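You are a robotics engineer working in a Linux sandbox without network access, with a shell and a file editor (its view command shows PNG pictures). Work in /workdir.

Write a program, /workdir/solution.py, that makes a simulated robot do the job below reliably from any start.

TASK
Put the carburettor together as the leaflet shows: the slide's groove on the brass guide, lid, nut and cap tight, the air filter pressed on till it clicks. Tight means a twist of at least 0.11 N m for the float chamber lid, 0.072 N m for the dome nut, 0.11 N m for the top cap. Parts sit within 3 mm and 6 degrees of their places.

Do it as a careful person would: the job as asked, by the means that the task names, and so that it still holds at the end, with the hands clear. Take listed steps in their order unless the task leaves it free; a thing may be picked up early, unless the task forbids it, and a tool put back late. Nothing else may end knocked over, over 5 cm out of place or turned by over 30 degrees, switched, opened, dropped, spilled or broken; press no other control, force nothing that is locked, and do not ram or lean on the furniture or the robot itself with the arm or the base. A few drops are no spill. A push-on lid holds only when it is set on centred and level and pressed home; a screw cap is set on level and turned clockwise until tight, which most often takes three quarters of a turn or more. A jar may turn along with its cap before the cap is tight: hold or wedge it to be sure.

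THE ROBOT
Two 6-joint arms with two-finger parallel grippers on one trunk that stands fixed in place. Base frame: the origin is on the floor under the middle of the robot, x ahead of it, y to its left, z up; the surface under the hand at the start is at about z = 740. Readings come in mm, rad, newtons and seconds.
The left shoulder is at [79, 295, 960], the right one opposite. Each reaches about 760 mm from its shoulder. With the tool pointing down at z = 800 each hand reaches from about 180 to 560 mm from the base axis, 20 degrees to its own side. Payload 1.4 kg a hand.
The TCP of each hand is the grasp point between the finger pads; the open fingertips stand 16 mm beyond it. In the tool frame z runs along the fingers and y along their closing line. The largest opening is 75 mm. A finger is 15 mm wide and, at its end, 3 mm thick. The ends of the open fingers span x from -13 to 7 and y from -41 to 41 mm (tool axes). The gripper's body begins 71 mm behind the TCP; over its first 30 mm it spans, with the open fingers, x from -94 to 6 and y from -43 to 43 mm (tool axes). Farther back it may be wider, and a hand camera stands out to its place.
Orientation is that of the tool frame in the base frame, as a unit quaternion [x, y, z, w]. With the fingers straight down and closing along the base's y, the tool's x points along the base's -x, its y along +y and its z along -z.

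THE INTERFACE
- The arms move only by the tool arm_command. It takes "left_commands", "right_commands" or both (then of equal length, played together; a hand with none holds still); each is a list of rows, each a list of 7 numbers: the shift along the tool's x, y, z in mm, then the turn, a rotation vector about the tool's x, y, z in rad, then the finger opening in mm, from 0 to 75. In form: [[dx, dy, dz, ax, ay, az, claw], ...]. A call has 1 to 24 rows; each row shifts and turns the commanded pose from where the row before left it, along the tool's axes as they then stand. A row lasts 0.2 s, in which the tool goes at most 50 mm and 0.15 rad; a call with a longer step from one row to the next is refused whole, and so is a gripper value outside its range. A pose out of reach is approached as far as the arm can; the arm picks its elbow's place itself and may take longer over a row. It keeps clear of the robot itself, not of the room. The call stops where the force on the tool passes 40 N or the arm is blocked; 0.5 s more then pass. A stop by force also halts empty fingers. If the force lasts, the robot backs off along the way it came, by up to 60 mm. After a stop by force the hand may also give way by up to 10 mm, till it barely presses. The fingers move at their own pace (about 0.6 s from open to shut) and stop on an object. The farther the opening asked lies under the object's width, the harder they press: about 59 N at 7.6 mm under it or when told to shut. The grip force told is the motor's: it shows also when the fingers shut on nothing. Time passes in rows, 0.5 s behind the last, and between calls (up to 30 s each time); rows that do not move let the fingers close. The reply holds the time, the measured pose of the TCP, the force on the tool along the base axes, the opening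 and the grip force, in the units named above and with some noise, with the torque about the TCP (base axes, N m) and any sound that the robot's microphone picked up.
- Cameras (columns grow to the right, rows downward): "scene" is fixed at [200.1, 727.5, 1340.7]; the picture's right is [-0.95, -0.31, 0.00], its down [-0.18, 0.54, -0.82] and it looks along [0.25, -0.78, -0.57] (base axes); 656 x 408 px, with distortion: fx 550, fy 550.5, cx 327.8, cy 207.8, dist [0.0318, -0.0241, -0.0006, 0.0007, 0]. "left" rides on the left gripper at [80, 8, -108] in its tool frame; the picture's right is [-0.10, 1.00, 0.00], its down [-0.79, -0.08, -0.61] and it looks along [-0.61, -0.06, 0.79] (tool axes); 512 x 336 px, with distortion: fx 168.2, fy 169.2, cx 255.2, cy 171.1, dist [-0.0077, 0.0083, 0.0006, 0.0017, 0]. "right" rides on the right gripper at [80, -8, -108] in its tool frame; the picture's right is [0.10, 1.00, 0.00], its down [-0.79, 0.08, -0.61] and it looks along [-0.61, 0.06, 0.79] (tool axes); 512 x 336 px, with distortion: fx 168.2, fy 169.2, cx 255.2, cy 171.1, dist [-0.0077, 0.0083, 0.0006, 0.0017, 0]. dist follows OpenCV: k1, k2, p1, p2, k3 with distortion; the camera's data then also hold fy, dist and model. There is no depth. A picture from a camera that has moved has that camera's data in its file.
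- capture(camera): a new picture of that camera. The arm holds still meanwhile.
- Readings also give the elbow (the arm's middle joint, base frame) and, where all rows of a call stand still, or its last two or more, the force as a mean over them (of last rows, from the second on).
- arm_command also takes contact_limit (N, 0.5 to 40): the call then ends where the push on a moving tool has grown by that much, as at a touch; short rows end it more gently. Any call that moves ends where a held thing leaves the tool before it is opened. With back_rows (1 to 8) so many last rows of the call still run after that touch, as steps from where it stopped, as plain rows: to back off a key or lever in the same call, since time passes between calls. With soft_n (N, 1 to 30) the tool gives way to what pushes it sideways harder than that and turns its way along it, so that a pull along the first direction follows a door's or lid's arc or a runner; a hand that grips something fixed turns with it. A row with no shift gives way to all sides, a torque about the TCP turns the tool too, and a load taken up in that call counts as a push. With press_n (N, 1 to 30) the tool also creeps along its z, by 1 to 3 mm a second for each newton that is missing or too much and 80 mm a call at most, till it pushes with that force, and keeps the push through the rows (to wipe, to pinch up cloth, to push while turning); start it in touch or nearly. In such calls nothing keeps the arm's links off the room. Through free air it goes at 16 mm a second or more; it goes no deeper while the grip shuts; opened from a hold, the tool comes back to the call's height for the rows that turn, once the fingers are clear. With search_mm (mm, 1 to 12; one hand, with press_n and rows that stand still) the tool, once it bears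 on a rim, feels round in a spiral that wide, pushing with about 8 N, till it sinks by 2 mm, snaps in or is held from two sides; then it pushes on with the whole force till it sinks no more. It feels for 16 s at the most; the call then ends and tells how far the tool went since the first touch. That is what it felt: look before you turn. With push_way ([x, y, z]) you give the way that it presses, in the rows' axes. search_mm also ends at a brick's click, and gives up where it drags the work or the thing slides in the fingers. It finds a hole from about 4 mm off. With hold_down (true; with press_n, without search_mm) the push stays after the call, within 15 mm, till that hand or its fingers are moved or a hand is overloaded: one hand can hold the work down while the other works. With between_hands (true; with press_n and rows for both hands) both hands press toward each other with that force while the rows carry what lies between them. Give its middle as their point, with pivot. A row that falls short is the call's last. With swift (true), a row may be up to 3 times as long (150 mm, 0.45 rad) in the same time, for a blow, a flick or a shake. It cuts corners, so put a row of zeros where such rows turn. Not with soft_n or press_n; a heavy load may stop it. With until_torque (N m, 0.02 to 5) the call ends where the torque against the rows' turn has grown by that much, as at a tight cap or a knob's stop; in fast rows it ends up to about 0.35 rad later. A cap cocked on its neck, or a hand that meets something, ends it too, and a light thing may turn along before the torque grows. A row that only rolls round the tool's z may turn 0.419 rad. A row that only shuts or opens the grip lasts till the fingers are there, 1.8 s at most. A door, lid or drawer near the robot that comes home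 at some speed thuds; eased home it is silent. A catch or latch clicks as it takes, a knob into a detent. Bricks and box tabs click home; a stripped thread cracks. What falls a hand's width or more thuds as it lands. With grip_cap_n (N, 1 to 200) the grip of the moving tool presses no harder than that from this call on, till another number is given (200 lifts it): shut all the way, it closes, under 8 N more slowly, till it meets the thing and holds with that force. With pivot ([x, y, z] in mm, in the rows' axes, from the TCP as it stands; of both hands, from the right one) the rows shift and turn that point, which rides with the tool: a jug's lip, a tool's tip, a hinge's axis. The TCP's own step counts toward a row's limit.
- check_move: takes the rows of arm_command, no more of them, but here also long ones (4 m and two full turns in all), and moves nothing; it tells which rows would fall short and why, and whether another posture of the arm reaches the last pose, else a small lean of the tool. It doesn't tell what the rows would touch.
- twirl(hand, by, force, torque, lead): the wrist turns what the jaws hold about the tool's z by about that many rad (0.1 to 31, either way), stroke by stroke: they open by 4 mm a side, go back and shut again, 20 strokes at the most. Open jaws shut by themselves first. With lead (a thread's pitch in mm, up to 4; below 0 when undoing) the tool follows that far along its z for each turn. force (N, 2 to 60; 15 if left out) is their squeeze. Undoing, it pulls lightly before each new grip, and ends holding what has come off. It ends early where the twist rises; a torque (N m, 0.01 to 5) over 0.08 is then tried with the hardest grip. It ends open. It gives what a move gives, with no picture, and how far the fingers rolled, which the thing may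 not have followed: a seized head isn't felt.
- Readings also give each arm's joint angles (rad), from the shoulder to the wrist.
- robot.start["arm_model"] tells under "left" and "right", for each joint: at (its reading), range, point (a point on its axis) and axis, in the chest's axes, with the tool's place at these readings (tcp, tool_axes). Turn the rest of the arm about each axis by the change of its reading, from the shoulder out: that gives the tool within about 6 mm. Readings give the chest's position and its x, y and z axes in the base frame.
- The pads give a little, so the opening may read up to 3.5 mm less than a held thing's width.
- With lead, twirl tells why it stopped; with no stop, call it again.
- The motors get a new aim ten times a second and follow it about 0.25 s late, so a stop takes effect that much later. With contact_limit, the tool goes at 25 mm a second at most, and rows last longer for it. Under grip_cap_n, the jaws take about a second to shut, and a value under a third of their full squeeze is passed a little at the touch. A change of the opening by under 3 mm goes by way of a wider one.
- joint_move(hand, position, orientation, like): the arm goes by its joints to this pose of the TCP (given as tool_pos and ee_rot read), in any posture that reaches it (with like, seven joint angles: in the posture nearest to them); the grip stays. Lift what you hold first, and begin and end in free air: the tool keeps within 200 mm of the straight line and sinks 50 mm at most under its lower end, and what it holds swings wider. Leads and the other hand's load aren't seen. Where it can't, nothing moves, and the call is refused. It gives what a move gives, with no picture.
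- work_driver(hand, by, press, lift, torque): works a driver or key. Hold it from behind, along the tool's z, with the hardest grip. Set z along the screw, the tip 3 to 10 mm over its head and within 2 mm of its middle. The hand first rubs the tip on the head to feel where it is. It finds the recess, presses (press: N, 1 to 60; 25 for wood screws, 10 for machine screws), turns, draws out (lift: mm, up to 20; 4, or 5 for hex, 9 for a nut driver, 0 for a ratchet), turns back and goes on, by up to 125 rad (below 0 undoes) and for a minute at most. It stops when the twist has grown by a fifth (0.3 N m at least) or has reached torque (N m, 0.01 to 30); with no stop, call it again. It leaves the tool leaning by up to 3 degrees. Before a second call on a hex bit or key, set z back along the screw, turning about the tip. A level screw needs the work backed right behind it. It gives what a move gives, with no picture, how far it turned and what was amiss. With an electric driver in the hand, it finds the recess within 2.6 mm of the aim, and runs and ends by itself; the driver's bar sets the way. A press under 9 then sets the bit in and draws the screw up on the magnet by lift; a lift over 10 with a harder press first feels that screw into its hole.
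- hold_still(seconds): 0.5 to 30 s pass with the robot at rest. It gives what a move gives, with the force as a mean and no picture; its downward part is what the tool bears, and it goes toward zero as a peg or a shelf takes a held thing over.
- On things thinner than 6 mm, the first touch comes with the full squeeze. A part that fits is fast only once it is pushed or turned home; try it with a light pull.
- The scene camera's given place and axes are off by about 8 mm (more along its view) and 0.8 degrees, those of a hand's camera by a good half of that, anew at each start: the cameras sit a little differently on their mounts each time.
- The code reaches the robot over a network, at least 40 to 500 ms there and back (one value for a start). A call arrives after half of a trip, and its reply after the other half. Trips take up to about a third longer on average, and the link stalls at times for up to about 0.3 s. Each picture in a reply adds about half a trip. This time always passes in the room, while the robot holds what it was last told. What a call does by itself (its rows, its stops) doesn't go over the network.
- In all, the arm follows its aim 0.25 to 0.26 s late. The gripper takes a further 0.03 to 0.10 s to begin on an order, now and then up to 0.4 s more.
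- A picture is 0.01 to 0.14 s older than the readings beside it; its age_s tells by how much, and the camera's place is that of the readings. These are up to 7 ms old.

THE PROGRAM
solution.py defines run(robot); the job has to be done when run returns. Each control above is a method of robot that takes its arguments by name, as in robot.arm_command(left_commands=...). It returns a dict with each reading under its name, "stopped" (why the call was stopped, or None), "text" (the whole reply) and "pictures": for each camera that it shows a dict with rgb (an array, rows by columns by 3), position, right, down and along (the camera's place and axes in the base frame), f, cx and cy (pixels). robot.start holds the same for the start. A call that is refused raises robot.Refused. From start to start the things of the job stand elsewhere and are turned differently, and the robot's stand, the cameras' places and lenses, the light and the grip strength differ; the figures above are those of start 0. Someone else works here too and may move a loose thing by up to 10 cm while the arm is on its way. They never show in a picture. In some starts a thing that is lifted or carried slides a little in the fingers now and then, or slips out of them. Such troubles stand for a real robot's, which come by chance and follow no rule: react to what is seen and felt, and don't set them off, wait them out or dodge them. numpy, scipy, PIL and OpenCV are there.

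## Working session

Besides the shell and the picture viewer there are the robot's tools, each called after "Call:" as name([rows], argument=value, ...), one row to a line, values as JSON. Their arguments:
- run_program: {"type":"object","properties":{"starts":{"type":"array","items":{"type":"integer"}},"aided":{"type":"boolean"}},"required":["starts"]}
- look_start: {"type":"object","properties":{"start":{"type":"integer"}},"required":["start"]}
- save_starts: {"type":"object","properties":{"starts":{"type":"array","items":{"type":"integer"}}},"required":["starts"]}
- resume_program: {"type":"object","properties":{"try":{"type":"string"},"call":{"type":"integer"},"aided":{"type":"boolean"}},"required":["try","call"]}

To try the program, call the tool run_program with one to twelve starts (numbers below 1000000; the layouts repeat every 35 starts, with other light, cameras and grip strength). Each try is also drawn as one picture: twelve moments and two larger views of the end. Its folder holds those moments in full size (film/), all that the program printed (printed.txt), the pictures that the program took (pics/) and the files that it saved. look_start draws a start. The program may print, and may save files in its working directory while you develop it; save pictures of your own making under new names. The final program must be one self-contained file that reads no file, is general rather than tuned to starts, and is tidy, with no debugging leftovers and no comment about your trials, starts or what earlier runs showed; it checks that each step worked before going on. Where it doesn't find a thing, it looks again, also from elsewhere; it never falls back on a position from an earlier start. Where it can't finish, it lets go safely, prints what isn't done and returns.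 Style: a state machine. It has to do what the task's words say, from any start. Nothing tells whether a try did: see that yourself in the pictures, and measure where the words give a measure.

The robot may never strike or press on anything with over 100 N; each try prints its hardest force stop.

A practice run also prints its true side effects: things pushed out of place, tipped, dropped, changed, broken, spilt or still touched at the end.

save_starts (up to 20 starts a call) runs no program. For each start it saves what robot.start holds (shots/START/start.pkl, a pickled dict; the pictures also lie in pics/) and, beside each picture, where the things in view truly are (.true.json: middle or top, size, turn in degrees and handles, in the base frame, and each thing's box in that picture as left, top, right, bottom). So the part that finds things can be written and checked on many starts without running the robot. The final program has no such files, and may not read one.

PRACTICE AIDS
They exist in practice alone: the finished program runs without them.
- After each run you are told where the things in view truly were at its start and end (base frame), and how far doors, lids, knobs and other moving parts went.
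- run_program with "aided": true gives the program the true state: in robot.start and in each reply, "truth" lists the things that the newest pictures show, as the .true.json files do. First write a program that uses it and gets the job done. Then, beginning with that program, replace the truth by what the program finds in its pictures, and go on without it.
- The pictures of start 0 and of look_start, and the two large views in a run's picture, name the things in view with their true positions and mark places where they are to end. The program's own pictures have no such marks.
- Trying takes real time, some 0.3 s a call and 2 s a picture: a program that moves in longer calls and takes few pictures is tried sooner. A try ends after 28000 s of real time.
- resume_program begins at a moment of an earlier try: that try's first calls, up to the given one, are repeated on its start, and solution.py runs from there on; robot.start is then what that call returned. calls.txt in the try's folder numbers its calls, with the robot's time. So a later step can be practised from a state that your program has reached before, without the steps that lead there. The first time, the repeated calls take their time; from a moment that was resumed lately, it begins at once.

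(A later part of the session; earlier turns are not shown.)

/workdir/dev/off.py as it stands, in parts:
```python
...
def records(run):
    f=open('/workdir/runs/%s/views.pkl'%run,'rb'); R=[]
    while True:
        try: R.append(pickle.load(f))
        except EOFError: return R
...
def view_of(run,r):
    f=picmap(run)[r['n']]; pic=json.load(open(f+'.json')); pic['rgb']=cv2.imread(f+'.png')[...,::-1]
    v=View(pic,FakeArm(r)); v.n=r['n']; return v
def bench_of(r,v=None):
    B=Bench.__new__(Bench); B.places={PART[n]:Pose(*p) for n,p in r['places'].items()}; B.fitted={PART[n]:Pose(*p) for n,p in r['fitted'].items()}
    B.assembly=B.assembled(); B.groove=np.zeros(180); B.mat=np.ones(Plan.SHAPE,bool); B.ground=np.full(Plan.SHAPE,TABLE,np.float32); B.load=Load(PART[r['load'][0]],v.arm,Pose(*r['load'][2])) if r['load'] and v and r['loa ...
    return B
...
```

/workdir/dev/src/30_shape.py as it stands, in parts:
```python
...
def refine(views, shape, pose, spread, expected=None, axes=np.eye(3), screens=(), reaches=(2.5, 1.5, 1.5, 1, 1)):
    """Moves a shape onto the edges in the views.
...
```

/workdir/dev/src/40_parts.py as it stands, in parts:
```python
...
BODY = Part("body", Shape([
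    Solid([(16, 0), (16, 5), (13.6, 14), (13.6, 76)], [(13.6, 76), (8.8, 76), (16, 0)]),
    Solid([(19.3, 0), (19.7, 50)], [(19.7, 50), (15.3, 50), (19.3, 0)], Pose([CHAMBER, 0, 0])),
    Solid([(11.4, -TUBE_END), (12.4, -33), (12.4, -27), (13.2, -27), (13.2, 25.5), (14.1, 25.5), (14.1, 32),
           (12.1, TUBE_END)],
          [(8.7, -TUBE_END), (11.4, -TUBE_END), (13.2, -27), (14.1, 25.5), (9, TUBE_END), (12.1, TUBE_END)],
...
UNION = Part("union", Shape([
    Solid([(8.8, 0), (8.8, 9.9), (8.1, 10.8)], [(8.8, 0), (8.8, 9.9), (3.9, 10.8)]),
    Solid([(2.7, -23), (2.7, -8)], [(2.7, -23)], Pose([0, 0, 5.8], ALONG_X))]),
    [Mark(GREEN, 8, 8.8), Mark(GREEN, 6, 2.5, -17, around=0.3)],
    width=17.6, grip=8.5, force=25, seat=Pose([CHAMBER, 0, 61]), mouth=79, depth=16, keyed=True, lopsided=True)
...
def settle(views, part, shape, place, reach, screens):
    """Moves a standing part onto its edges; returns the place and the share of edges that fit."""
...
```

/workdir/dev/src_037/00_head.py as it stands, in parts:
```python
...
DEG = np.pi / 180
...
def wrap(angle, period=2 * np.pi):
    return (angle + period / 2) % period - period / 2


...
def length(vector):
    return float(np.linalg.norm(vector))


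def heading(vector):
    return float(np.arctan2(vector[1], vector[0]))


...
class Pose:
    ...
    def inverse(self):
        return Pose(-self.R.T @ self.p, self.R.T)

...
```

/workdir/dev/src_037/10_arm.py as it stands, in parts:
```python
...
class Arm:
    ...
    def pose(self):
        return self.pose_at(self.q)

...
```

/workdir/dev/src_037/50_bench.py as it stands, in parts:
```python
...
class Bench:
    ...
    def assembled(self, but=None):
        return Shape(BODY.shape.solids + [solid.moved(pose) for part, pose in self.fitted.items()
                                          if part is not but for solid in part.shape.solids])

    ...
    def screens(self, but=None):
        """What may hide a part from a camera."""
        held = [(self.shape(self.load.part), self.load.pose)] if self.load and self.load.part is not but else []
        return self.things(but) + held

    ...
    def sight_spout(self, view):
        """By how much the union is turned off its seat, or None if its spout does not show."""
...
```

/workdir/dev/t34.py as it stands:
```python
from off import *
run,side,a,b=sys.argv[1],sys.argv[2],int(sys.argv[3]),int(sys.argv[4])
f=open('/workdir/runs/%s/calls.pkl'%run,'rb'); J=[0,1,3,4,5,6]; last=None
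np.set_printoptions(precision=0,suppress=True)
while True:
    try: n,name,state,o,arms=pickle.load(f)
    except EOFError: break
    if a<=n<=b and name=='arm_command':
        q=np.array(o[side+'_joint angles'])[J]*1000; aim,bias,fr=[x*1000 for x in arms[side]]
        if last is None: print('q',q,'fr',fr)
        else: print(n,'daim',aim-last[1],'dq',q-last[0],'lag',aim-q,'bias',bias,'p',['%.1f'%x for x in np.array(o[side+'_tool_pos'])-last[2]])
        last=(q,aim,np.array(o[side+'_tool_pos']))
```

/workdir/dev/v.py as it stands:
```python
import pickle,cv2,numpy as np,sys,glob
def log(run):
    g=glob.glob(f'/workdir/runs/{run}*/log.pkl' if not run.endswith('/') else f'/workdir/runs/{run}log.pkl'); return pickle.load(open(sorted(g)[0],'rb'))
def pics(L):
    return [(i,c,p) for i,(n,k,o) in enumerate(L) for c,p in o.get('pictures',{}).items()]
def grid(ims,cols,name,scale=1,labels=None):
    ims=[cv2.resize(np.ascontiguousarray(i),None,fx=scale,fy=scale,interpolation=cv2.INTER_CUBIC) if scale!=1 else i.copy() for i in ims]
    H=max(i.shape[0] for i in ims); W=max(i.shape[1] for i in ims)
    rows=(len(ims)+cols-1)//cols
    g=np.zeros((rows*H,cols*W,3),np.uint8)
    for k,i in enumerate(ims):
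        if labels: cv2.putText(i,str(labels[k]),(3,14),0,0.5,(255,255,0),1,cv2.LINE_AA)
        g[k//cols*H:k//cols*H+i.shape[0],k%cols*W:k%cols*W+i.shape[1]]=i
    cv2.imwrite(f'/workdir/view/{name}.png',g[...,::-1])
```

```bash
cd /workdir; cat > dev/t38.py <<'E'
import sys,glob,re
for d in sorted(glob.glob('/workdir/runs/%s_start*'%sys.argv[1])):
    out=[];cur=None
    for l in open(d+'/log.txt'):
        w=l.split()
        if len(w)>3 and w[2]=='INSERT': cur=[w[3][:3],0]
        elif cur and ' aim [' in l and 'PUSH' not in l: cur[1]+=1
        elif cur and 'entered' in l: v=[float(x) for x in re.findall(r'-?\d+\.\d*',l.split('[')[1].split(']')[0])]; cur.append(v)
        elif cur and 'inserted' in l:
            v=[float(x) for x in re.findall(r'-?\d+\.\d*',l.split('[')[1].split(']')[0])]
            e=cur[-1]; out.append('%s%d %.1f/%.1f>%.1f'%(cur[0],cur[1],(e[0]**2+e[1]**2)**.5,e[2],(v[0]**2+v[1]**2)**.5)); cur=[cur[0],0]
    print(d.split('/')[-1][4:],' | '.join(out))
E
python dev/t38.py 037; python dev/t38.py 036; python dev/t38.py 035; cd dev; python t34.py 037_start8 left 394 422 | cut -c1-190
```

```text
start1 
start10 
start11 flo4 0.6/2.4>0.2 | lid4 1.5/1.1>0.4 | uni3 1.3/0.9>2.7 | uni2 0.4/-2.0>0.4 | nut2 0.6/1.5>1.3 | sli3 1.3/2.5>1.8 | sli2 5.7/8.4>3.7 | sli2 2.1/-0.4>1.1
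start13 
start14 flo4 1.3/3.5>1.7 | lid2 0.9/-1.6>0.5 | uni1 0.6/-1.0>0.4 | nut4 1.1/0.4>0.6 | sli2 0.6/-0.7>0.9
start15 flo3 0.4/1.3>1.2 | lid2 0.6/1.7>0.4 | uni2 1.4/-6.0>0.4 | nut2 0.2/-0.4>0.2 | sli2 0.8/2.1>2.8 | sli1 0.8/0.9>2.3 | sli2 3.5/0.2>3.2 | sli4 1.4/-0.5>0.4
start16 
start4 flo2 1.4/-3.7>1.8 | lid2 0.9/-1.9>0.6 | uni4 1.6/3.9>4.0 | uni1 2.9/5.3>6.8 | uni4 1.7/6.0>4.2 | uni3 1.9/1.8>3.1 | uni3 0.8/-0.0>0.5 | nut2 0.8/-0.5>1.0
start6 flo4 0.6/1.7>1.1 | lid2 0.7/1.8>0.6 | uni2 1.9/1.3>0.7 | nut4 0.6/-1.0>0.8
start7 flo3 1.4/2.1>1.6 | lid2 1.0/0.1>0.3 | uni3 0.8/0.4>0.4 | nut4 0.4/2.0>0.4 | sli2 2.1/-1.2>0.4 | spr4 1.3/-1.0>2.0 | cap2 1.1/0.0>0.1
start8 flo4 5.5/1.2>2.1 | lid4 0.9/0.1>0.6 | uni1 1.5/-6.2>0.7 | nut4 5.6/3.6>4.2 | sli4 0.1/4.6>6.4 | sli4 0.7/1.9>3.9 | sli4 1.0/4.8>4.5 | sli4 1.0/4.5>4.7 | sli4 1.1/-1.0>0.3 | spr4 0.8/-0.6>1.4 | cap4 3.5/2.8>0.7 | cap4 0.4/-0.2>0.5
start9 
start0 flo2 1.5/-1.7>1.6 | lid4 0.6/1.8>0.5 | uni2 0.7/0.2>0.8 | nut3 1.4/4.6>0.5 | sli4 1.4/3.3>0.4 | spr2 0.2/0.9>1.1 | cap2 0.7/1.7>0.3
start12 flo3 0.7/1.8>1.9 | lid1 1.3/-1.5>1.2 | uni3 0.4/-1.3>0.5 | nut2 0.1/-0.3>0.6 | sli3 0.9/1.5>3.1 | sli3 0.5/-0.2>0.3 | spr4 1.0/2.5>1.8 | spr3 1.0/0.8>1.3
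start2 flo2 1.5/3.5>2.0 | lid2 2.0/-1.2>0.3 | uni1 1.3/1.1>0.7 | nut2 0.4/1.6>0.9 | sli4 0.1/0.2>1.0 | spr3 0.8/0.8>1.5 | spr2 1.6/-0.5>1.6 | spr2 1.3/0.5>6.8 | spr2 1.2/0.2>0.4 | cap2 1.1/0.3>0.4
start27 flo2 0.9/-0.6>1.5 | lid4 0.2/0.6>4.1 | uni3 0.2/-1.1>0.8 | nut4 2.2/5.0>0.9 | sli2 1.1/-1.7>0.7 | spr3 0.8/-1.1>2.6 | cap4 1.4/0.1>0.9
start3 flo2 1.8/1.1>1.6 | lid3 0.6/-0.7>0.4 | uni2 0.9/0.2>0.8 | nut3 2.3/0.9>0.5 | sli4 1.8/-2.8>0.8 | spr3 0.1/1.2>2.0 | cap2 0.3/-2.0>0.3
start5 flo4 0.7/-0.6>0.1 | lid3 0.5/-0.5>0.4 | uni4 0.5/1.0>0.4 | nut3 1.5/1.4>0.8 | sli4 0.6/-3.3>0.6 | spr4 1.6/-0.8>2.4 | cap2 0.9/-1.5>0.4
start5 
q [ 490.  801. 1190. 1103. 1560. 1508.] fr [10. 38. 13. 17. 17. 15.]
396 daim [  0.  93.   0.   0.  37. -11.] dq [ -5.  26.  23. -23.   6. -17.] lag [ -7.  39.  -2.  -8.  23. -10.] bias [-4.  2. -2. -8.  4. -4.] p ['-2.3', '5.6', '-17.7']
397 daim [  0. -87.   0.   0. -54. -12.] dq [  0.  -8.  -2.   2. -18.  -7.] lag [ -7. -40.  -0. -10. -13. -15.] bias [-4.  2. -2. -8.  4. -3.] p ['-0.7', '-3.1', '5.2']
399 daim [ 0. 77.  0.  0.  0. 37.] dq [ 0.  7.  2. -2. -3. 13.] lag [ -7.  30.  -2.  -8. -10.   9.] bias [-4.  1. -2. -8.  4. -3.] p ['-0.7', '-0.8', '-3.6']
400 daim [  0. -82.   0.   0.  46. -30.] dq [  0. -23.   0.   0.  14. -12.] lag [ -7. -29.  -2.  -8.  21.  -9.] bias [-4. -2. -2. -8.  4. -3.] p ['2.9', '1.7', '9.5']
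401 daim [ 0. 74.  0.  0.  0. 30.] dq [ 0. 14.  3. -1.  3. 12.] lag [-7. 31. -5. -7. 18. 10.] bias [-4.  1. -2. -8.  4. -2.] p ['-1.3', '0.9', '-7.2']
402 daim [ 0.  0.  0.  0. -1.  0.] dq [ 0.  3.  0.  0. -7.  2.] lag [-7. 28. -5. -7. 24.  8.] bias [-4.  0. -2. -8.  4. -2.] p ['-0.7', '-0.4', '-1.4']
403 daim [ 0. -3.  0.  0.  0.  0.] dq [0. 0. 0. 0. 5. 0.] lag [-7. 25. -5. -7. 19.  8.] bias [-4.  0. -2. -8.  5. -2.] p ['0.5', '0.5', '0.1']
405 daim [ 0. -3.  0.  0. -4.  0.] dq [  0.  -1. -13.   0.  -5.   0.] lag [-7. 22.  8. -7. 20.  8.] bias [-4. -2. -2. -8.  5. -2.] p ['3.4', '-2.4', '4.1']
406 daim [  0.   0.   0.   0.  -4. -82.] dq [  0.   0.   3.   0.  -9. -57.] lag [ -7.  22.   5.  -7.  24. -18.] bias [-4. -3. -2. -8.  4. -2.] p ['-3.9', '0.3', '-0.3']
407 daim [ 0.  0.  0.  0.  4. 42.] dq [ 0.  0.  5.  0.  7. 12.] lag [-7. 22. -0. -7. 22. 12.] bias [-4. -3. -2. -8.  5. -3.] p ['-0.3', '1.3', '-1.6']
408 daim [ 0.  0.  0.  0.  0. 25.] dq [ 0.  0.  0.  0.  0. 24.] lag [-7. 22. -0. -7. 22. 14.] bias [-4. -3. -2. -8.  5. -2.] p ['0.9', '-0.3', '-0.4']
409 daim [  0.   0.   0.   0.   0. -26.] dq [-2.  0.  0.  0.  0.  4.] lag [ -5.  22.  -0.  -7.  22. -16.] bias [-4. -3. -2. -8.  5. -2.] p ['0.4', '0.3', '-0.1']
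411 daim [ 0.  0.  0.  0.  0. -0.] dq [ 0.  1.  2.  0.  0. -4.] lag [ -5.  21.  -2.  -7.  22. -12.] bias [-4. -3. -2. -8.  5. -2.] p ['-0.3', '0.2', '-0.2']
412 daim [0. 0. 0. 0. 0. 5.] dq [0. 0. 0. 0. 0. 6.] lag [ -5.  21.  -2.  -7.  22. -13.] bias [-4. -3. -2. -8.  5. -1.] p ['0.2', '-0.1', '-0.1']
413 daim [ 0.  0.  0.  0. -3.  0.] dq [2. 0. 0. 0. 0. 0.] lag [ -7.  21.  -2.  -7.  19. -13.] bias [-4. -3. -2. -8.  5. -1.] p ['-0.5', '-0.6', '-0.2']
414 daim [ 0. -2.  0.  0.  6.  0.] dq [-2. -7. 12. -4.  2.  0.] lag [ -5.  26. -14.  -3.  23. -13.] bias [-4. -3. -2. -8.  4. -1.] p ['-1.4', '2.1', '-0.5']
415 daim [  0.   0.   0. -33.  -7.   0.] dq [  0.   0.   0. -26.  -3.   0.] lag [ -5.  26. -14. -10.  19. -13.] bias [-4. -3. -2. -8.  5. -1.] p ['5.2', '-3.6', '0.6']
416 daim [ 0. 15.  0.  0.  0.  0.] dq [ 0.  4.  0.  0.  0. -2.] lag [ -5.  38. -14. -10.  19. -11.] bias [-4. -3. -2. -3.  4. -1.] p ['0.0', '0.6', '-1.7']
417 daim [  0.  -8.  36. -21.   0.   0.] dq [ 0.  0. 12. -9.  1.  0.] lag [ -5.  30.  10. -22.  18. -11.] bias [-4. -3. -2. -3.  4. -1.] p ['-1.5', '0.7', '-3.2']
418 daim [  0.   3.   0. -10.   0.   0.] dq [0. 0. 0. 0. 0. 0.] lag [ -5.  33.  10. -32.  18. -11.] bias [-4. -3. -2. -3.  4. -1.] p ['-0.1', '-0.3', '-0.2']
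419 daim [ 0.  3. 12. -8.  0.  0.] dq [ 2.  0.  0. -2.  0.  0.] lag [ -7.  36.  22. -38.  18. -11.] bias [-4. -3. -2. -3.  4. -1.] p ['-0.5', '-0.8', '0.0']
420 daim [-10.   3.   5.  -8.   0.   0.] dq [-3.  0.  2.  0.  0.  0.] lag [-14.  39.  25. -46.  18. -11.] bias [-4. -3. -2. -3.  4. -1.] p ['1.1', '1.6', '-0.3']
422 daim [  164.   271.  -489.   272.   -40. -1954.] dq [  146.   267.  -499.   288.   -19. -1939.] lag [  5.  42.  34. -62.  -3. -26.] bias [-4. -3. -2. -3.  4. -1.] p ['-7.0', '-4.8', '-0.
```

```bash
cd /workdir; awk '/INSERT slide/{f=1} f&&/CHECK slide/{exit} f' runs/037_start8/log.txt | grep -v "groove\|sight\| load " | cut -c1-150 | head -50; awk '/INSERT union/{f=1} f&&/CHECK union/{exit} f' runs/037_start4/log.txt | grep -v "groove\|sight" | cut -c1-150 | head -50
```

```text
 550  1192 INSERT slide
 552  1194    aim [ 1.   2.  10.1]
 558  1205    aim [-1.9 -1.8  2.7]
 564  1215    aim [1.  0.1 3.4]
 570  1226    aim [0.3 1.9 5.9]
 576  1238    entered [ 0.  -0.1  4.6]
 581  1246    search body [441.7  13.7] 0.20 0.12
 581  1246    search body None 0.00 0.00
 581  1246    inserted [5.1 3.8 0.5] vs(-3.0 -1.8 -0.0 y2 TILT3)
 584  1252    aim [5.5 3.8 8.8]
 590  1262    aim [1.3 1.5 7.4]
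 596  1273    aim [0.9 0.9 7.3]
 602  1284    aim [1.5 1.2 7.1]
 608  1297    entered [-0.7  0.1  1.9]
 612  1302    inserted [1.8 3.5 0.5] vs(-3.1 -1.9 0.0 y2)
 615  1306    aim [10.7  4.3 10.9]
 621  1317    aim [ 1.9 -0.1  4.3]
 627  1327    aim [1.8 0.3 5.4]
 629  1330    aim [1.3 0.8 4.7]
 634  1341    entered [3.1 2.9 1.5]
 638  1346    search body [447.5  14.8] 0.17 0.11
 638  1346    search body None 0.00 0.00
 638  1346 TROUBLE INSERT the body is not where it was
 638  1346 RECOVER slide
 641  1354 SET_DOWN slide
 649  1370    stood [465.7 186.1 740. ]
 653  1374 CHOOSE slide
 653  1374 SURVEY slide
 686  1474    search body [441.9  12.1] 0.50 0.28
 686  1474    search filter [293.   -8.6] 0.78 0.65
 686  1474    search cap [362.8 152.2] 0.73 0.42
 686  1474    search slide [466.3 186.1] 0.58 0.39
 686  1474    search spring [285.4 130.5] 0.70 0.36
 686  1474    12 views [('body', 'vs(-3.2 -1.0 0.0 y-0)'), ('filter', 'vs(-3.0 -1.6 0.0)'), ('cap', 'vs(-2.2 -0.8 0.5)'), ('slide', 'vs(-1.7 -0.9 -0.5
 686  1474 CHOOSE slide
 686  1474    errand slide left lean 20 None
 686  1474 FETCH slide
 695  1507    grip miss [-0.1  0.3  1. ] opening 16.3
 699  1511 CARRY slide
 701  1517 INSERT slide
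 703  1519    aim [ 2.7 -1.1  8.8]
 709  1531    aim [-0.3  1.1  3.9]
 711  1533    aim [1.3 0.3 4.1]
 715  1540    aim [1.1 1.  5.3]
 716  1543    entered [0.6 0.8 4.8]
 721  1551    inserted [3.3 3.  0.2] vs(-2.2 -1.8 -0.3 y3 TILT2)
 724  1554    aim [-0.4  0.3  6.5]
 730  1565    aim [1.  0.7 6.6]
 733  1569    aim [1.7 0.5 6.6]
 735  1572    aim [1.4 1.  6.4]
 256   517 INSERT union
 258   519    load union [ 0.  0. -0.] 0.58 vs(-10.7 -0.8 -0.1 y-1) 
 258   519    aim [-0.8  1.1  5.5]
 263   528    aim [-2.2  0.6  4.9]
 265   530    aim [-1.6  1.1  4.7]
 268   535    aim [-0.8  1.3  4.5]
 269   537    entered [-1.   1.3  3.9]
 273   542    inserted [-1.7  3.6  0.6] vs(-10.0 -1.2 0.1 y-0 TILT2)
 276   545    load union [-0. -0.  0.] 0.56 vs(-10.9 -1.6 0.5 y-0) 
 276   545    aim [-0.6  1.1  4.1]
 277   547    entered [-0.6  2.8  5.3]
 281   552    inserted [-5.   4.6  0.7] vs(-10.8 -1.3 0.3 y-0 TILT2)
 284   555    load union [-0. -0.  0.] 0.60 vs(-10.6 -0.7 0.1 y0) 
 284   555    aim [-2.   3.   5.6]
 290   564    aim [-1.9  0.6  7.3]
 295   572    aim [0.1 1.9 7. ]
 297   574    aim [-0.8  1.5  6.6]
 298   577    entered [-1.1  1.3  6. ]
 303   584    inserted [-2.9  3.   0.6] vs(-10.8 -0.8 0.2 y0 TILT2)
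 306   586    load union [-0.1 -0.1  0.1] 0.59 vs(-10.3 -1.4 0.5 y-0 TILT2) 
 306   586    aim [-2.6  5.5 12.9]
 311   595    aim [-2.4  3.   7.1]
 314   599    aim [-2.4  2.3  7. ]
 315   601    entered [-1.5  1.2  1.8]
 319   606    inserted [-2.8  1.4  0.5] vs(-9.8 -1.3 0.0 y0)
 322   610    load union [ 0. -0. -0.] 0.58 vs(-10.0 -1.3 -0.0 y0) 
 322   610    aim [-0.6  2.8  6.5]
 327   617    aim [-1.8  1.2  5.9]
 330   620    aim [-1.7  0.4  6.3]
 331   622    entered [ 0.6 -0.5 -0. ]
 336   628    inserted [ -0.4  -0.3 -15.8] vs(-9.8 -1.1 0.6 y1)
```

```bash
cd /workdir; for d in runs/037_start{7,8,11,14,15} runs/036_start{0,2,3,5,12,27}; do echo $d; awk '/CHECKED union/{f=1} f&&/CHOOSE slide/{exit} f' $d/log.txt | grep "spout\|stroke" | sed -E 's/TRUE\(uni [0-9,-]+ z[0-9]+ y(-?[0-9]+) t[0-9]+\) TRUE\(bod [0-9,-]+ z[0-9]+ y(-?[0-9]+) t[0-9]+\)/\1 \2/' | awk '/spout/{d=$5-$6; if(d>180)d-=360; if(d<-180)d+=360; printf "[S %s t%d] ",$4,d} /stroke/{if($8>1900||$6<-5)printf "(%s %s %s) ",$4,$6,$8} END{print ""}'; done
```

```text
runs/037_start7
(-74 0 1927) (-74 -0 2001) (-74 -0 2074) (-45 -0 2119) [S None t-7] [S -8.1 t-7] [S None t8] [S 8.6 t8] [S None t0] [S -0.7 t0] (-91 -0 2209) (-29 -0 2238) (-28 -0 2266) (-28 -8 2286) [S -2.4 t-1] 
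runs/037_start8
(-118 -100 1209) [S 4.2 t7] [S 3.6 t6] (-103 -73 1239) [S 4.5 t5] 
runs/037_start11
(-119 0 1910) (-119 -0 2029) (-91 0 2119) [S 3.0 t1] (-88 -33 2173) [S 1.1 t0] 
runs/037_start14
(-35 -0 1925) (-35 -0 1960) (-29 0 1990) (-29 -0 2019) (-35 -1 2053) (-23 -0 2076) (-24 -2 2099) (-29 -1 2127) [S 3.1 t5] (-80 -55 2153) [S 3.3 t4] 
runs/037_start15
(-119 0 1908) (-119 -0 2027) (-92 0 2119) [S -2.1 t1] [S 1.4 t4] (-88 -35 2172) [S 1.4 t3] 
runs/036_start0
(-119 -1 1903) (-119 -1 2021) (-98 -0 2119) [S None t-3] [S -3.8 t-3] [S None t0] [S 0.1 t0] (-89 -44 2164) [S -1.8 t-1] 
runs/036_start2
(-119 -1 1906) (-119 -0 2025) (-94 -0 2119) [S 0.9 t2] (-89 -16 2192) [S 0.9 t2] 
runs/036_start3
(-119 0 1904) (-119 1 2024) (-95 0 2120) [S -1.7 t-3] (-88 -29 2179) [S -3.1 t-4] 
runs/036_start5
(-119 0 1906) (-119 0 2025) (-94 0 2119) [S 12.7 t11] [S 0.1 t0] (-89 -37 2171) [S -0.7 t-2] 
runs/036_start12
(-120 0 1904) (-120 -1 2022) (-98 -0 2119) [S -1.1 t-2] (-89 -25 2183) [S -2.2 t-4] 
runs/036_start27
(-119 -0 1908) (-119 -0 2027) (-92 -0 2119) [S -0.9 t-2] (-88 -38 2170) [S -3.4 t-2] 
```

```bash
cd /workdir/dev; cat > t39.py <<'E'
# spout estimators against the truth
from off import *
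D=[]
for run in ['037_start%d'%s for s in (4,6,7,8,11,14,15)]+['036_start%d'%s for s in (0,2,3,5,12,27)]:
    R=[r for r in records(run) if r['state'] in('STRAIGHTEN','CHECK') and 'union' in r['fitted'] and 'body' in r['places'] and 'body' in r['truth'] and 'union' in r['truth'] and r['truth']['body']['tilt']<1 and r['step'] in ('union','nut')]
    for r in R[:14]:
        v=view_of(run,r); B=bench_of(r,v); T=r['truth']
        P,s=settle([v],BODY,B.assembly,B.places[BODY],4,B.screens(BODY)); B.places[BODY]=P
        if s<0.3: continue
        a=B.sight_spout(v)
        if a is None: continue
        true=wrap((T['union']['yaw']-T['body']['yaw'])*DEG); be=wrap(P.yaw-T['body']['yaw']*DEG)
        place=P@B.fitted[UNION]; screens=[(B.assembled(but=UNION),P)]
        free,sh=refine([v],UNION.shape,place,(1,1,0.5,0,0,200),screens=screens)
        eye=place.inverse()(v.pose.p)
        D.append((run,r['n'],heading(-eye)/DEG,np.arctan2(eye[2],length(eye[:2]))/DEG,length(eye),be/DEG,wrap(a-true)/DEG,wrap(free.yaw-P.yaw-true)/DEG,sh,*(place.inverse()(free.p))))
pickle.dump(D,open('spout.pkl','wb'))
for d in sorted(D,key=lambda d:abs(d[2])): print('%-12s %4d az %4.0f el %2.0f d %3.0f body %4.1f  fixed %5.1f free %5.1f sh %.2f off %4.1f %4.1f %4.1f'%d)
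A=np.array([d[2:] for d in D]); print(A[:,3:6].std(0),A[:,3:6].mean(0))
E
python t39.py | awk 'NR%2==1 || /\[/'
```

```text
037_start8    347 az    0 el 48 d 163 body -0.3  fixed   0.7 free   0.2 sh 0.65 off -0.1 -0.1  0.1
036_start2    681 az    3 el 64 d 172 body  0.8  fixed  -1.1 free  -0.6 sh 0.62 off  0.5  0.1  0.1
036_start2    680 az    3 el 64 d 172 body  0.6  fixed  -1.2 free  -0.4 sh 0.60 off  0.3  0.2  0.1
036_start2    663 az   -4 el 65 d 196 body  0.2  fixed  -1.1 free  -1.0 sh 0.64 off  0.9  0.1  0.2
037_start14   773 az  -12 el 65 d 173 body  0.1  fixed  -0.7 free  -0.3 sh 0.59 off  0.1  0.2  0.1
037_start8    505 az  -13 el 61 d 157 body -0.2  fixed  -2.5 free  -1.5 sh 0.54 off  0.1  0.3 -0.0
037_start7    556 az   15 el 42 d 149 body  0.7  fixed 152.5 free 152.7 sh 0.45 off -0.6 -0.1 -0.1
037_start15   503 az  -55 el 65 d 188 body  0.1  fixed  -0.0 free   0.7 sh 0.54 off -0.1  0.3 -0.0
037_start7    609 az  -72 el 65 d 178 body -0.0  fixed  -1.0 free  -0.1 sh 0.73 off -0.5  0.3  0.2
037_start11   672 az  -98 el 64 d 177 body -0.3  fixed   1.4 free  -4.0 sh 0.52 off -0.1 -1.3  0.3
036_start12   583 az  101 el 63 d 182 body -0.6  fixed   1.8 free   4.0 sh 0.56 off -0.0  0.6  0.1
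037_start6    580 az  125 el 64 d 187 body  0.5  fixed   1.7 free   1.9 sh 0.61 off -0.2 -0.0  0.0
036_start3    589 az  132 el 63 d 177 body -0.5  fixed   1.3 free   0.4 sh 0.67 off -0.1 -0.3 -0.1
036_start3    590 az  133 el 63 d 177 body -0.5  fixed   0.8 free  -0.8 sh 0.69 off  0.0 -0.5 -0.1
036_start0    434 az -137 el 64 d 184 body -0.7  fixed  -0.8 free  -1.4 sh 0.62 off -0.2 -0.2 -0.1
037_start6    563 az  138 el 62 d 182 body  0.9  fixed   1.0 free  -1.5 sh 0.58 off -0.3 -0.8 -0.1
036_start0    404 az -140 el 56 d 210 body -0.3  fixed  -0.8 free  -2.3 sh 0.53 off -0.2 -0.6  0.0
037_start4    540 az -145 el 61 d 178 body -0.7  fixed  -0.3 free  -0.2 sh 0.67 off -0.5 -0.0  0.1
037_start4    542 az -145 el 62 d 182 body -0.7  fixed  -0.4 free  -0.0 sh 0.63 off -0.3  0.1  0.1
036_start5    454 az  152 el 62 d 185 body  0.1  fixed   1.4 free   0.8 sh 0.87 off -0.0 -0.2  0.1
037_start6    597 az  156 el 58 d 151 body  0.2  fixed   2.0 free   0.1 sh 0.36 off  0.1 -0.6 -0.0
037_start6    343 az  158 el 61 d 175 body  0.4  fixed  -0.7 free  -0.3 sh 0.64 off  0.0  0.1  0.0
036_start3    383 az -169 el 64 d 169 body  0.1  fixed   0.8 free   1.0 sh 0.63 off -0.4  0.1  0.0
037_start6    605 az  171 el 65 d 187 body  1.0  fixed  -0.5 free  -0.9 sh 0.60 off  0.1 -0.2  0.0
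037_start4    340 az  173 el 60 d 167 body  0.2  fixed   1.7 free   1.4 sh 0.67 off -0.2 -0.1  0.0
036_start5    440 az -173 el 64 d 188 body  1.0  fixed  -0.0 free  -0.2 sh 0.81 off -0.1 -0.1 -0.1
036_start5    428 az  173 el 64 d 189 body  0.7  fixed   1.8 free   1.8 sh 0.82 off  0.2 -0.0 -0.2
037_start6    582 az  174 el 65 d 188 body  0.6  fixed   1.7 free   0.8 sh 0.52 off -0.5 -0.3  0.0
036_start3    576 az  175 el 65 d 182 body  0.5  fixed   1.3 free   0.4 sh 0.62 off  0.4 -0.4 -0.0
036_start27   275 az  175 el 61 d 176 body  0.0  fixed   0.5 free   0.6 sh 0.85 off -0.2  0.0  0.0
036_start5    265 az -176 el 60 d 175 body  0.9  fixed   0.2 free  -0.1 sh 0.80 off  0.0 -0.1 -0.2
037_start4    583 az  177 el 64 d 181 body -0.2  fixed   0.3 free   0.5 sh 0.44 off -0.6  0.1  0.1
037_start15   279 az  177 el 63 d 168 body -0.4  fixed  -0.7 free   0.4 sh 0.78 off  0.0  0.4 -0.1
037_start6    534 az  179 el 64 d 189 body  0.3  fixed  -0.4 free  -0.3 sh 0.54 off -0.6  0.1  0.0
037_start11   628 az -179 el 64 d 182 body -0.3  fixed   2.0 free   0.9 sh 0.61 off -0.9 -0.3 -0.0
036_start12   409 az -179 el 61 d 175 body -0.3  fixed  -1.0 free   0.3 sh 0.75 off -0.2  0.4 -0.1
036_start12   568 az  180 el 64 d 191 body -1.2  fixed   0.9 free   1.6 sh 0.69 off -0.6  0.3 -0.2
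[ 0.48 27.06 26.86] [0.12 4.51 4.34]
```

```bash
cd /workdir/dev; python - <<'E'
s=open('t39.py').read()
s=s.replace("        eye=place","        E.append([wrap(refine([v],UNION.shape,place,(k,k,0,0,0,200),screens=screens)[0].yaw-P.yaw-true)/DEG for k in (0,.07,.12,.2,.5)])\n        eye=place").replace("D=[]","D=[];E=[]")
s=s[:s.index('for d in sorted')]+"E=np.array(E); print((abs(E[:,0])>10).sum(),len(E),[d[:2] for d in D if abs(d[6])>10]); E=E[abs(E[:,0])<10]; print(E.mean(0),E.std(0),abs(E).max(0))\n"
open('t39.py','w').write(s)
E
python t39.py
```

```text
2 73 [('037_start7', 540), ('037_start7', 556)]
[-0.02 -0.01  0.    0.   -0.03] [1.31 1.29 1.26 1.2  1.22] [3.12 3.13 3.35 3.49 3.78]
```

```bash
cd /workdir; for d in runs/037_start{4,7,8,11,14,15} runs/036_start{0,2,5}; do echo $d; awk '/ SCREW | LOOSEN /{p=substr($3,1,1) $4} /stroke/{lag=$18; if($6<-4||$6>4||p~/^L/) printf "%s(%s %s n%s lag%s<-%s tz%s) ",p,$4,$6,$8,lag,last,$19; last=lag} END{print ""}' $d/log.txt | cut -c1-900; done; cat dev/devtest.py | cut -c1-200
```

```text
runs/037_start4
Slid(-73 -16 n1076 lag47<-24 tz0.37) Snut(-88 -34 n2174 lag47<--20 tz0.35) Lnut(60 -6 n2108 lag-30<-47 tz-0.09) Snut(-99 -58 n2149 lag52<--30 tz0.41) Lnut(59 -0 n2090 lag-32<-52 tz-0.1) Snut(-92 -75 n2133 lag34<-30 tz0.3) Lnut(59 -1 n2073 lag-25<-34 tz-0.11) Snut(-93 -75 n2133 lag41<-29 tz0.34) Lnut(59 4 n2077 lag-18<-41 tz-0.09) 
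runs/037_start7
Slid(-88 -31 n1077 lag-51<--23 tz0.34) Snut(-28 -8 n2286 lag-45<--36 tz0.4) Scap(-90 -30 n1078 lag-35<--17 tz0.3) 
runs/037_start8
Slid(-73 -16 n1076 lag-50<--23 tz0.36) Snut(-118 -100 n1209 lag-37<--26 tz0.27) Snut(-103 -73 n1239 lag-41<--37 tz0.29) Scap(-43 -20 n1077 lag-40<--20 tz0.27) 
runs/037_start11
Slid(-73 -12 n1081 lag46<-24 tz0.27) Snut(-88 -33 n2173 lag48<-23 tz0.4) 
runs/037_start14
Slid(-43 -7 n1066 lag-40<--24 tz0.33) Slid(-42 -42 n1065 lag-51<--40 tz0.37) Snut(-80 -55 n2153 lag46<-28 tz0.37) 
runs/037_start15
Slid(-73 -9 n1085 lag39<-21 tz0.31) Snut(-88 -35 n2172 lag40<--24 tz0.33) 
runs/036_start0
Slid(-73 -24 n1068 lag-50<--18 tz0.33) Snut(-89 -44 n2164 lag-53<--22 tz0.39) Scap(-90 -29 n1079 lag-48<--26 tz0.33) 
runs/036_start2
Slid(-43 -9 n1067 lag-52<--26 tz0.36) Snut(-89 -16 n2192 lag46<-26 tz0.29) Scap(-91 -36 n1073 lag-53<--28 tz0.31) 
runs/036_start5
Slid(-73 -12 n1081 lag53<-16 tz0.41) Snut(-89 -37 n2171 lag46<-25 tz0.32) Scap(-88 -35 n1073 lag43<-23 tz0.25) 

def _drive(job, state):
    while state not in (State.CHOOSE, State.END):
        entered(job, state)
        try: state = getattr(job, state.name.lower())()
        except Exception as t:
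            note('TROUBLE', state.name, repr(t)); traceback.print_exc(file=_D.out) if not isinstance(t, Trouble) else 0
            job.troubles += 1
            if job.troubles > 8: raise
            state = State.RECOVER
def topple_test(job):
    bench = job.bench; _drive(job, State.SURVEY); parts = [CAP, SPRING, SLIDE, NUT, FLOAT, FILTER, LID]
    for part in parts:
        if part not in bench.places: continue
        pl = Planner(bench, part); picks, hovers = pl.picks(); picks[:, [0, 1, 3]] = np.inf
        if np.isinf(picks.min()) or not pl.free_spots(): note('cannot topple', part.name); continue
        job.errand = pl.errand(picks, hovers, pl.free_spots()[0]); lean = np.unravel_index(picks.argmin(), picks.shape)[1]
        if part is SLIDE: part.keyed = False
        try:
            entered(job, State.FETCH); st = job.fetch()
        except Trouble as t: st = State.RECOVER
        SLIDE.keyed = True
        if st is State.SET_DOWN:
            L = bench.load; ax = L.hold.R.T @ [0, 1, 0]; R = turn(ax * (-72 if lean == 2 else 75) * DEG)
            L.hold = L.hold @ Pose(-(R @ [0, 0, 15]) * [1, 1, 0] + UP * (12 - (part.shape.skin @ R[2]).min()), R).inverse(); L.unsure = True
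        _drive(job, st); note('DROPPED', truly(part), [p.name for p in bench.places if p.righted])
    for again in range(2):
        _drive(job, State.SURVEY)
        note('FOUND', [(p.name, P.p[:2].round(), round(P.yaw / DEG)) for p, P in bench.places.items() if p.righted], [p.name for p in parts if p not in bench.places and p.twin not in bench.places])
        for part in parts:
            for _ in range(4):
                if part.twin not in bench.places: break
                try: job.errand = Planner(bench, part.twin).next_errand()
                except Trouble as t: note('NO ERRAND', t); break
                note('   errand', job.errand.part.name, job.errand.grasp.arm.side, 'lean %.0f' % (180 - job.errand.grasp.pose.tilt / DEG), job.errand.spot and job.errand.spot.p)
                _drive(job, State.FETCH); note('RIGHTED?', truly(part))
    job.finish()
_loosen = Job.loosen
def _lo(self):
    globals()['SPOUT_LEAD'] = 1 * DEG; return _loosen(self)
Job.loosen = _lo
_run = Job.run
def _r(self, state=State.SURVEY):
    mode = MODES.get(tuple(np.round(_D.robot.start['left_tool_pos'][:2], -0).tolist()) if not RESUME else 0)
    for k, m in MODES.items():
        if not RESUME and length(np.r_[_D.robot.start['left_tool_pos'], _D.robot.start['right_tool_pos']] - k) < 2: mode = m
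    if mode: print('mode', mode)
    if mode == 'topple': return topple_test(self)
    if mode == 'loosen': globals()['SPOUT_LEAD'] = -8 * DEG
    return _run(self, state)
Job.run = _r
```

```bash
cd /workdir; for f in runs/03[0-7]_start*/printed.txt; do n=$(grep -c "slipped out" $f); m=$(grep -c "has slid" $f); md=$(grep -o "mode.*" $f); [ "$n$m" != "00" ] && echo "$f out=$n slid=$m $md $(grep 'slipped out' $f | tr '\n' ';')"; done; ls -d runs/03[0-7]_start* | wc -l; grep -h "left the\|leaves\|slip" runs/03*_start*/log.txt | cut -c12-150 | sort | uniq -c | sort -rn | head
```

```text
runs/036_start0/printed.txt out=0 slid=2  
runs/036_start2/printed.txt out=0 slid=5  
runs/036_start27/printed.txt out=0 slid=23  
runs/036_start3/printed.txt out=2 slid=6  the lid has slipped out;the lid has slipped out;
runs/036_start5/printed.txt out=0 slid=3  
runs/037_start1/printed.txt out=1 slid=0 mode topple the slide has slipped out;
runs/037_start6/printed.txt out=1 slid=0 mode loosen the body has slipped out;
32
      2 TROUBLE STRAIGHTEN the right arm stopped: stopped in row 2 (right hand): the held thing left the tool; the commanded pose is now the measur
      2    [arm_command] {'stopped': 'stopped in row 2 (right hand): the held thing left the tool; the commanded pose is now the measured one', 'st
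      1 TROUBLE STRAIGHTEN the left arm stopped: stopped in row 2 (left hand): the held thing left the tool; the commanded pose is now the measured
      1 TROUBLE SET_DOWN the arm stopped: stopped in row 18 (right hand): the held thing left the tool; the commanded pose is now the measured one
      1 TROUBLE SET_DOWN the arm stopped: stopped in row 1 (left hand): the held thing left the tool; the commanded pose is now the measured one
      1 TROUBLE SET_DOWN Trouble('the arm stopped: stopped in row 10 (right hand): the held thing left the tool; the commanded pose is now the meas
      1 TROUBLE FETCH the arm stopped: stopped in row 6 (left hand): the held thing left the tool; the commanded pose is now the measured one
      1    [arm_command] {'stopped': 'stopped in row 6 (left hand): the held thing left the tool; the commanded pose is now the measured one', 'sto
      1    [arm_command] {'stopped': 'stopped in row 2 (left hand): the held thing left the tool; the commanded pose is now the measured one', 'sto
      1    [arm_command] {'stopped': 'stopped in row 18 (right hand): the held thing left the tool; the commanded pose is now the measured one', 's
```

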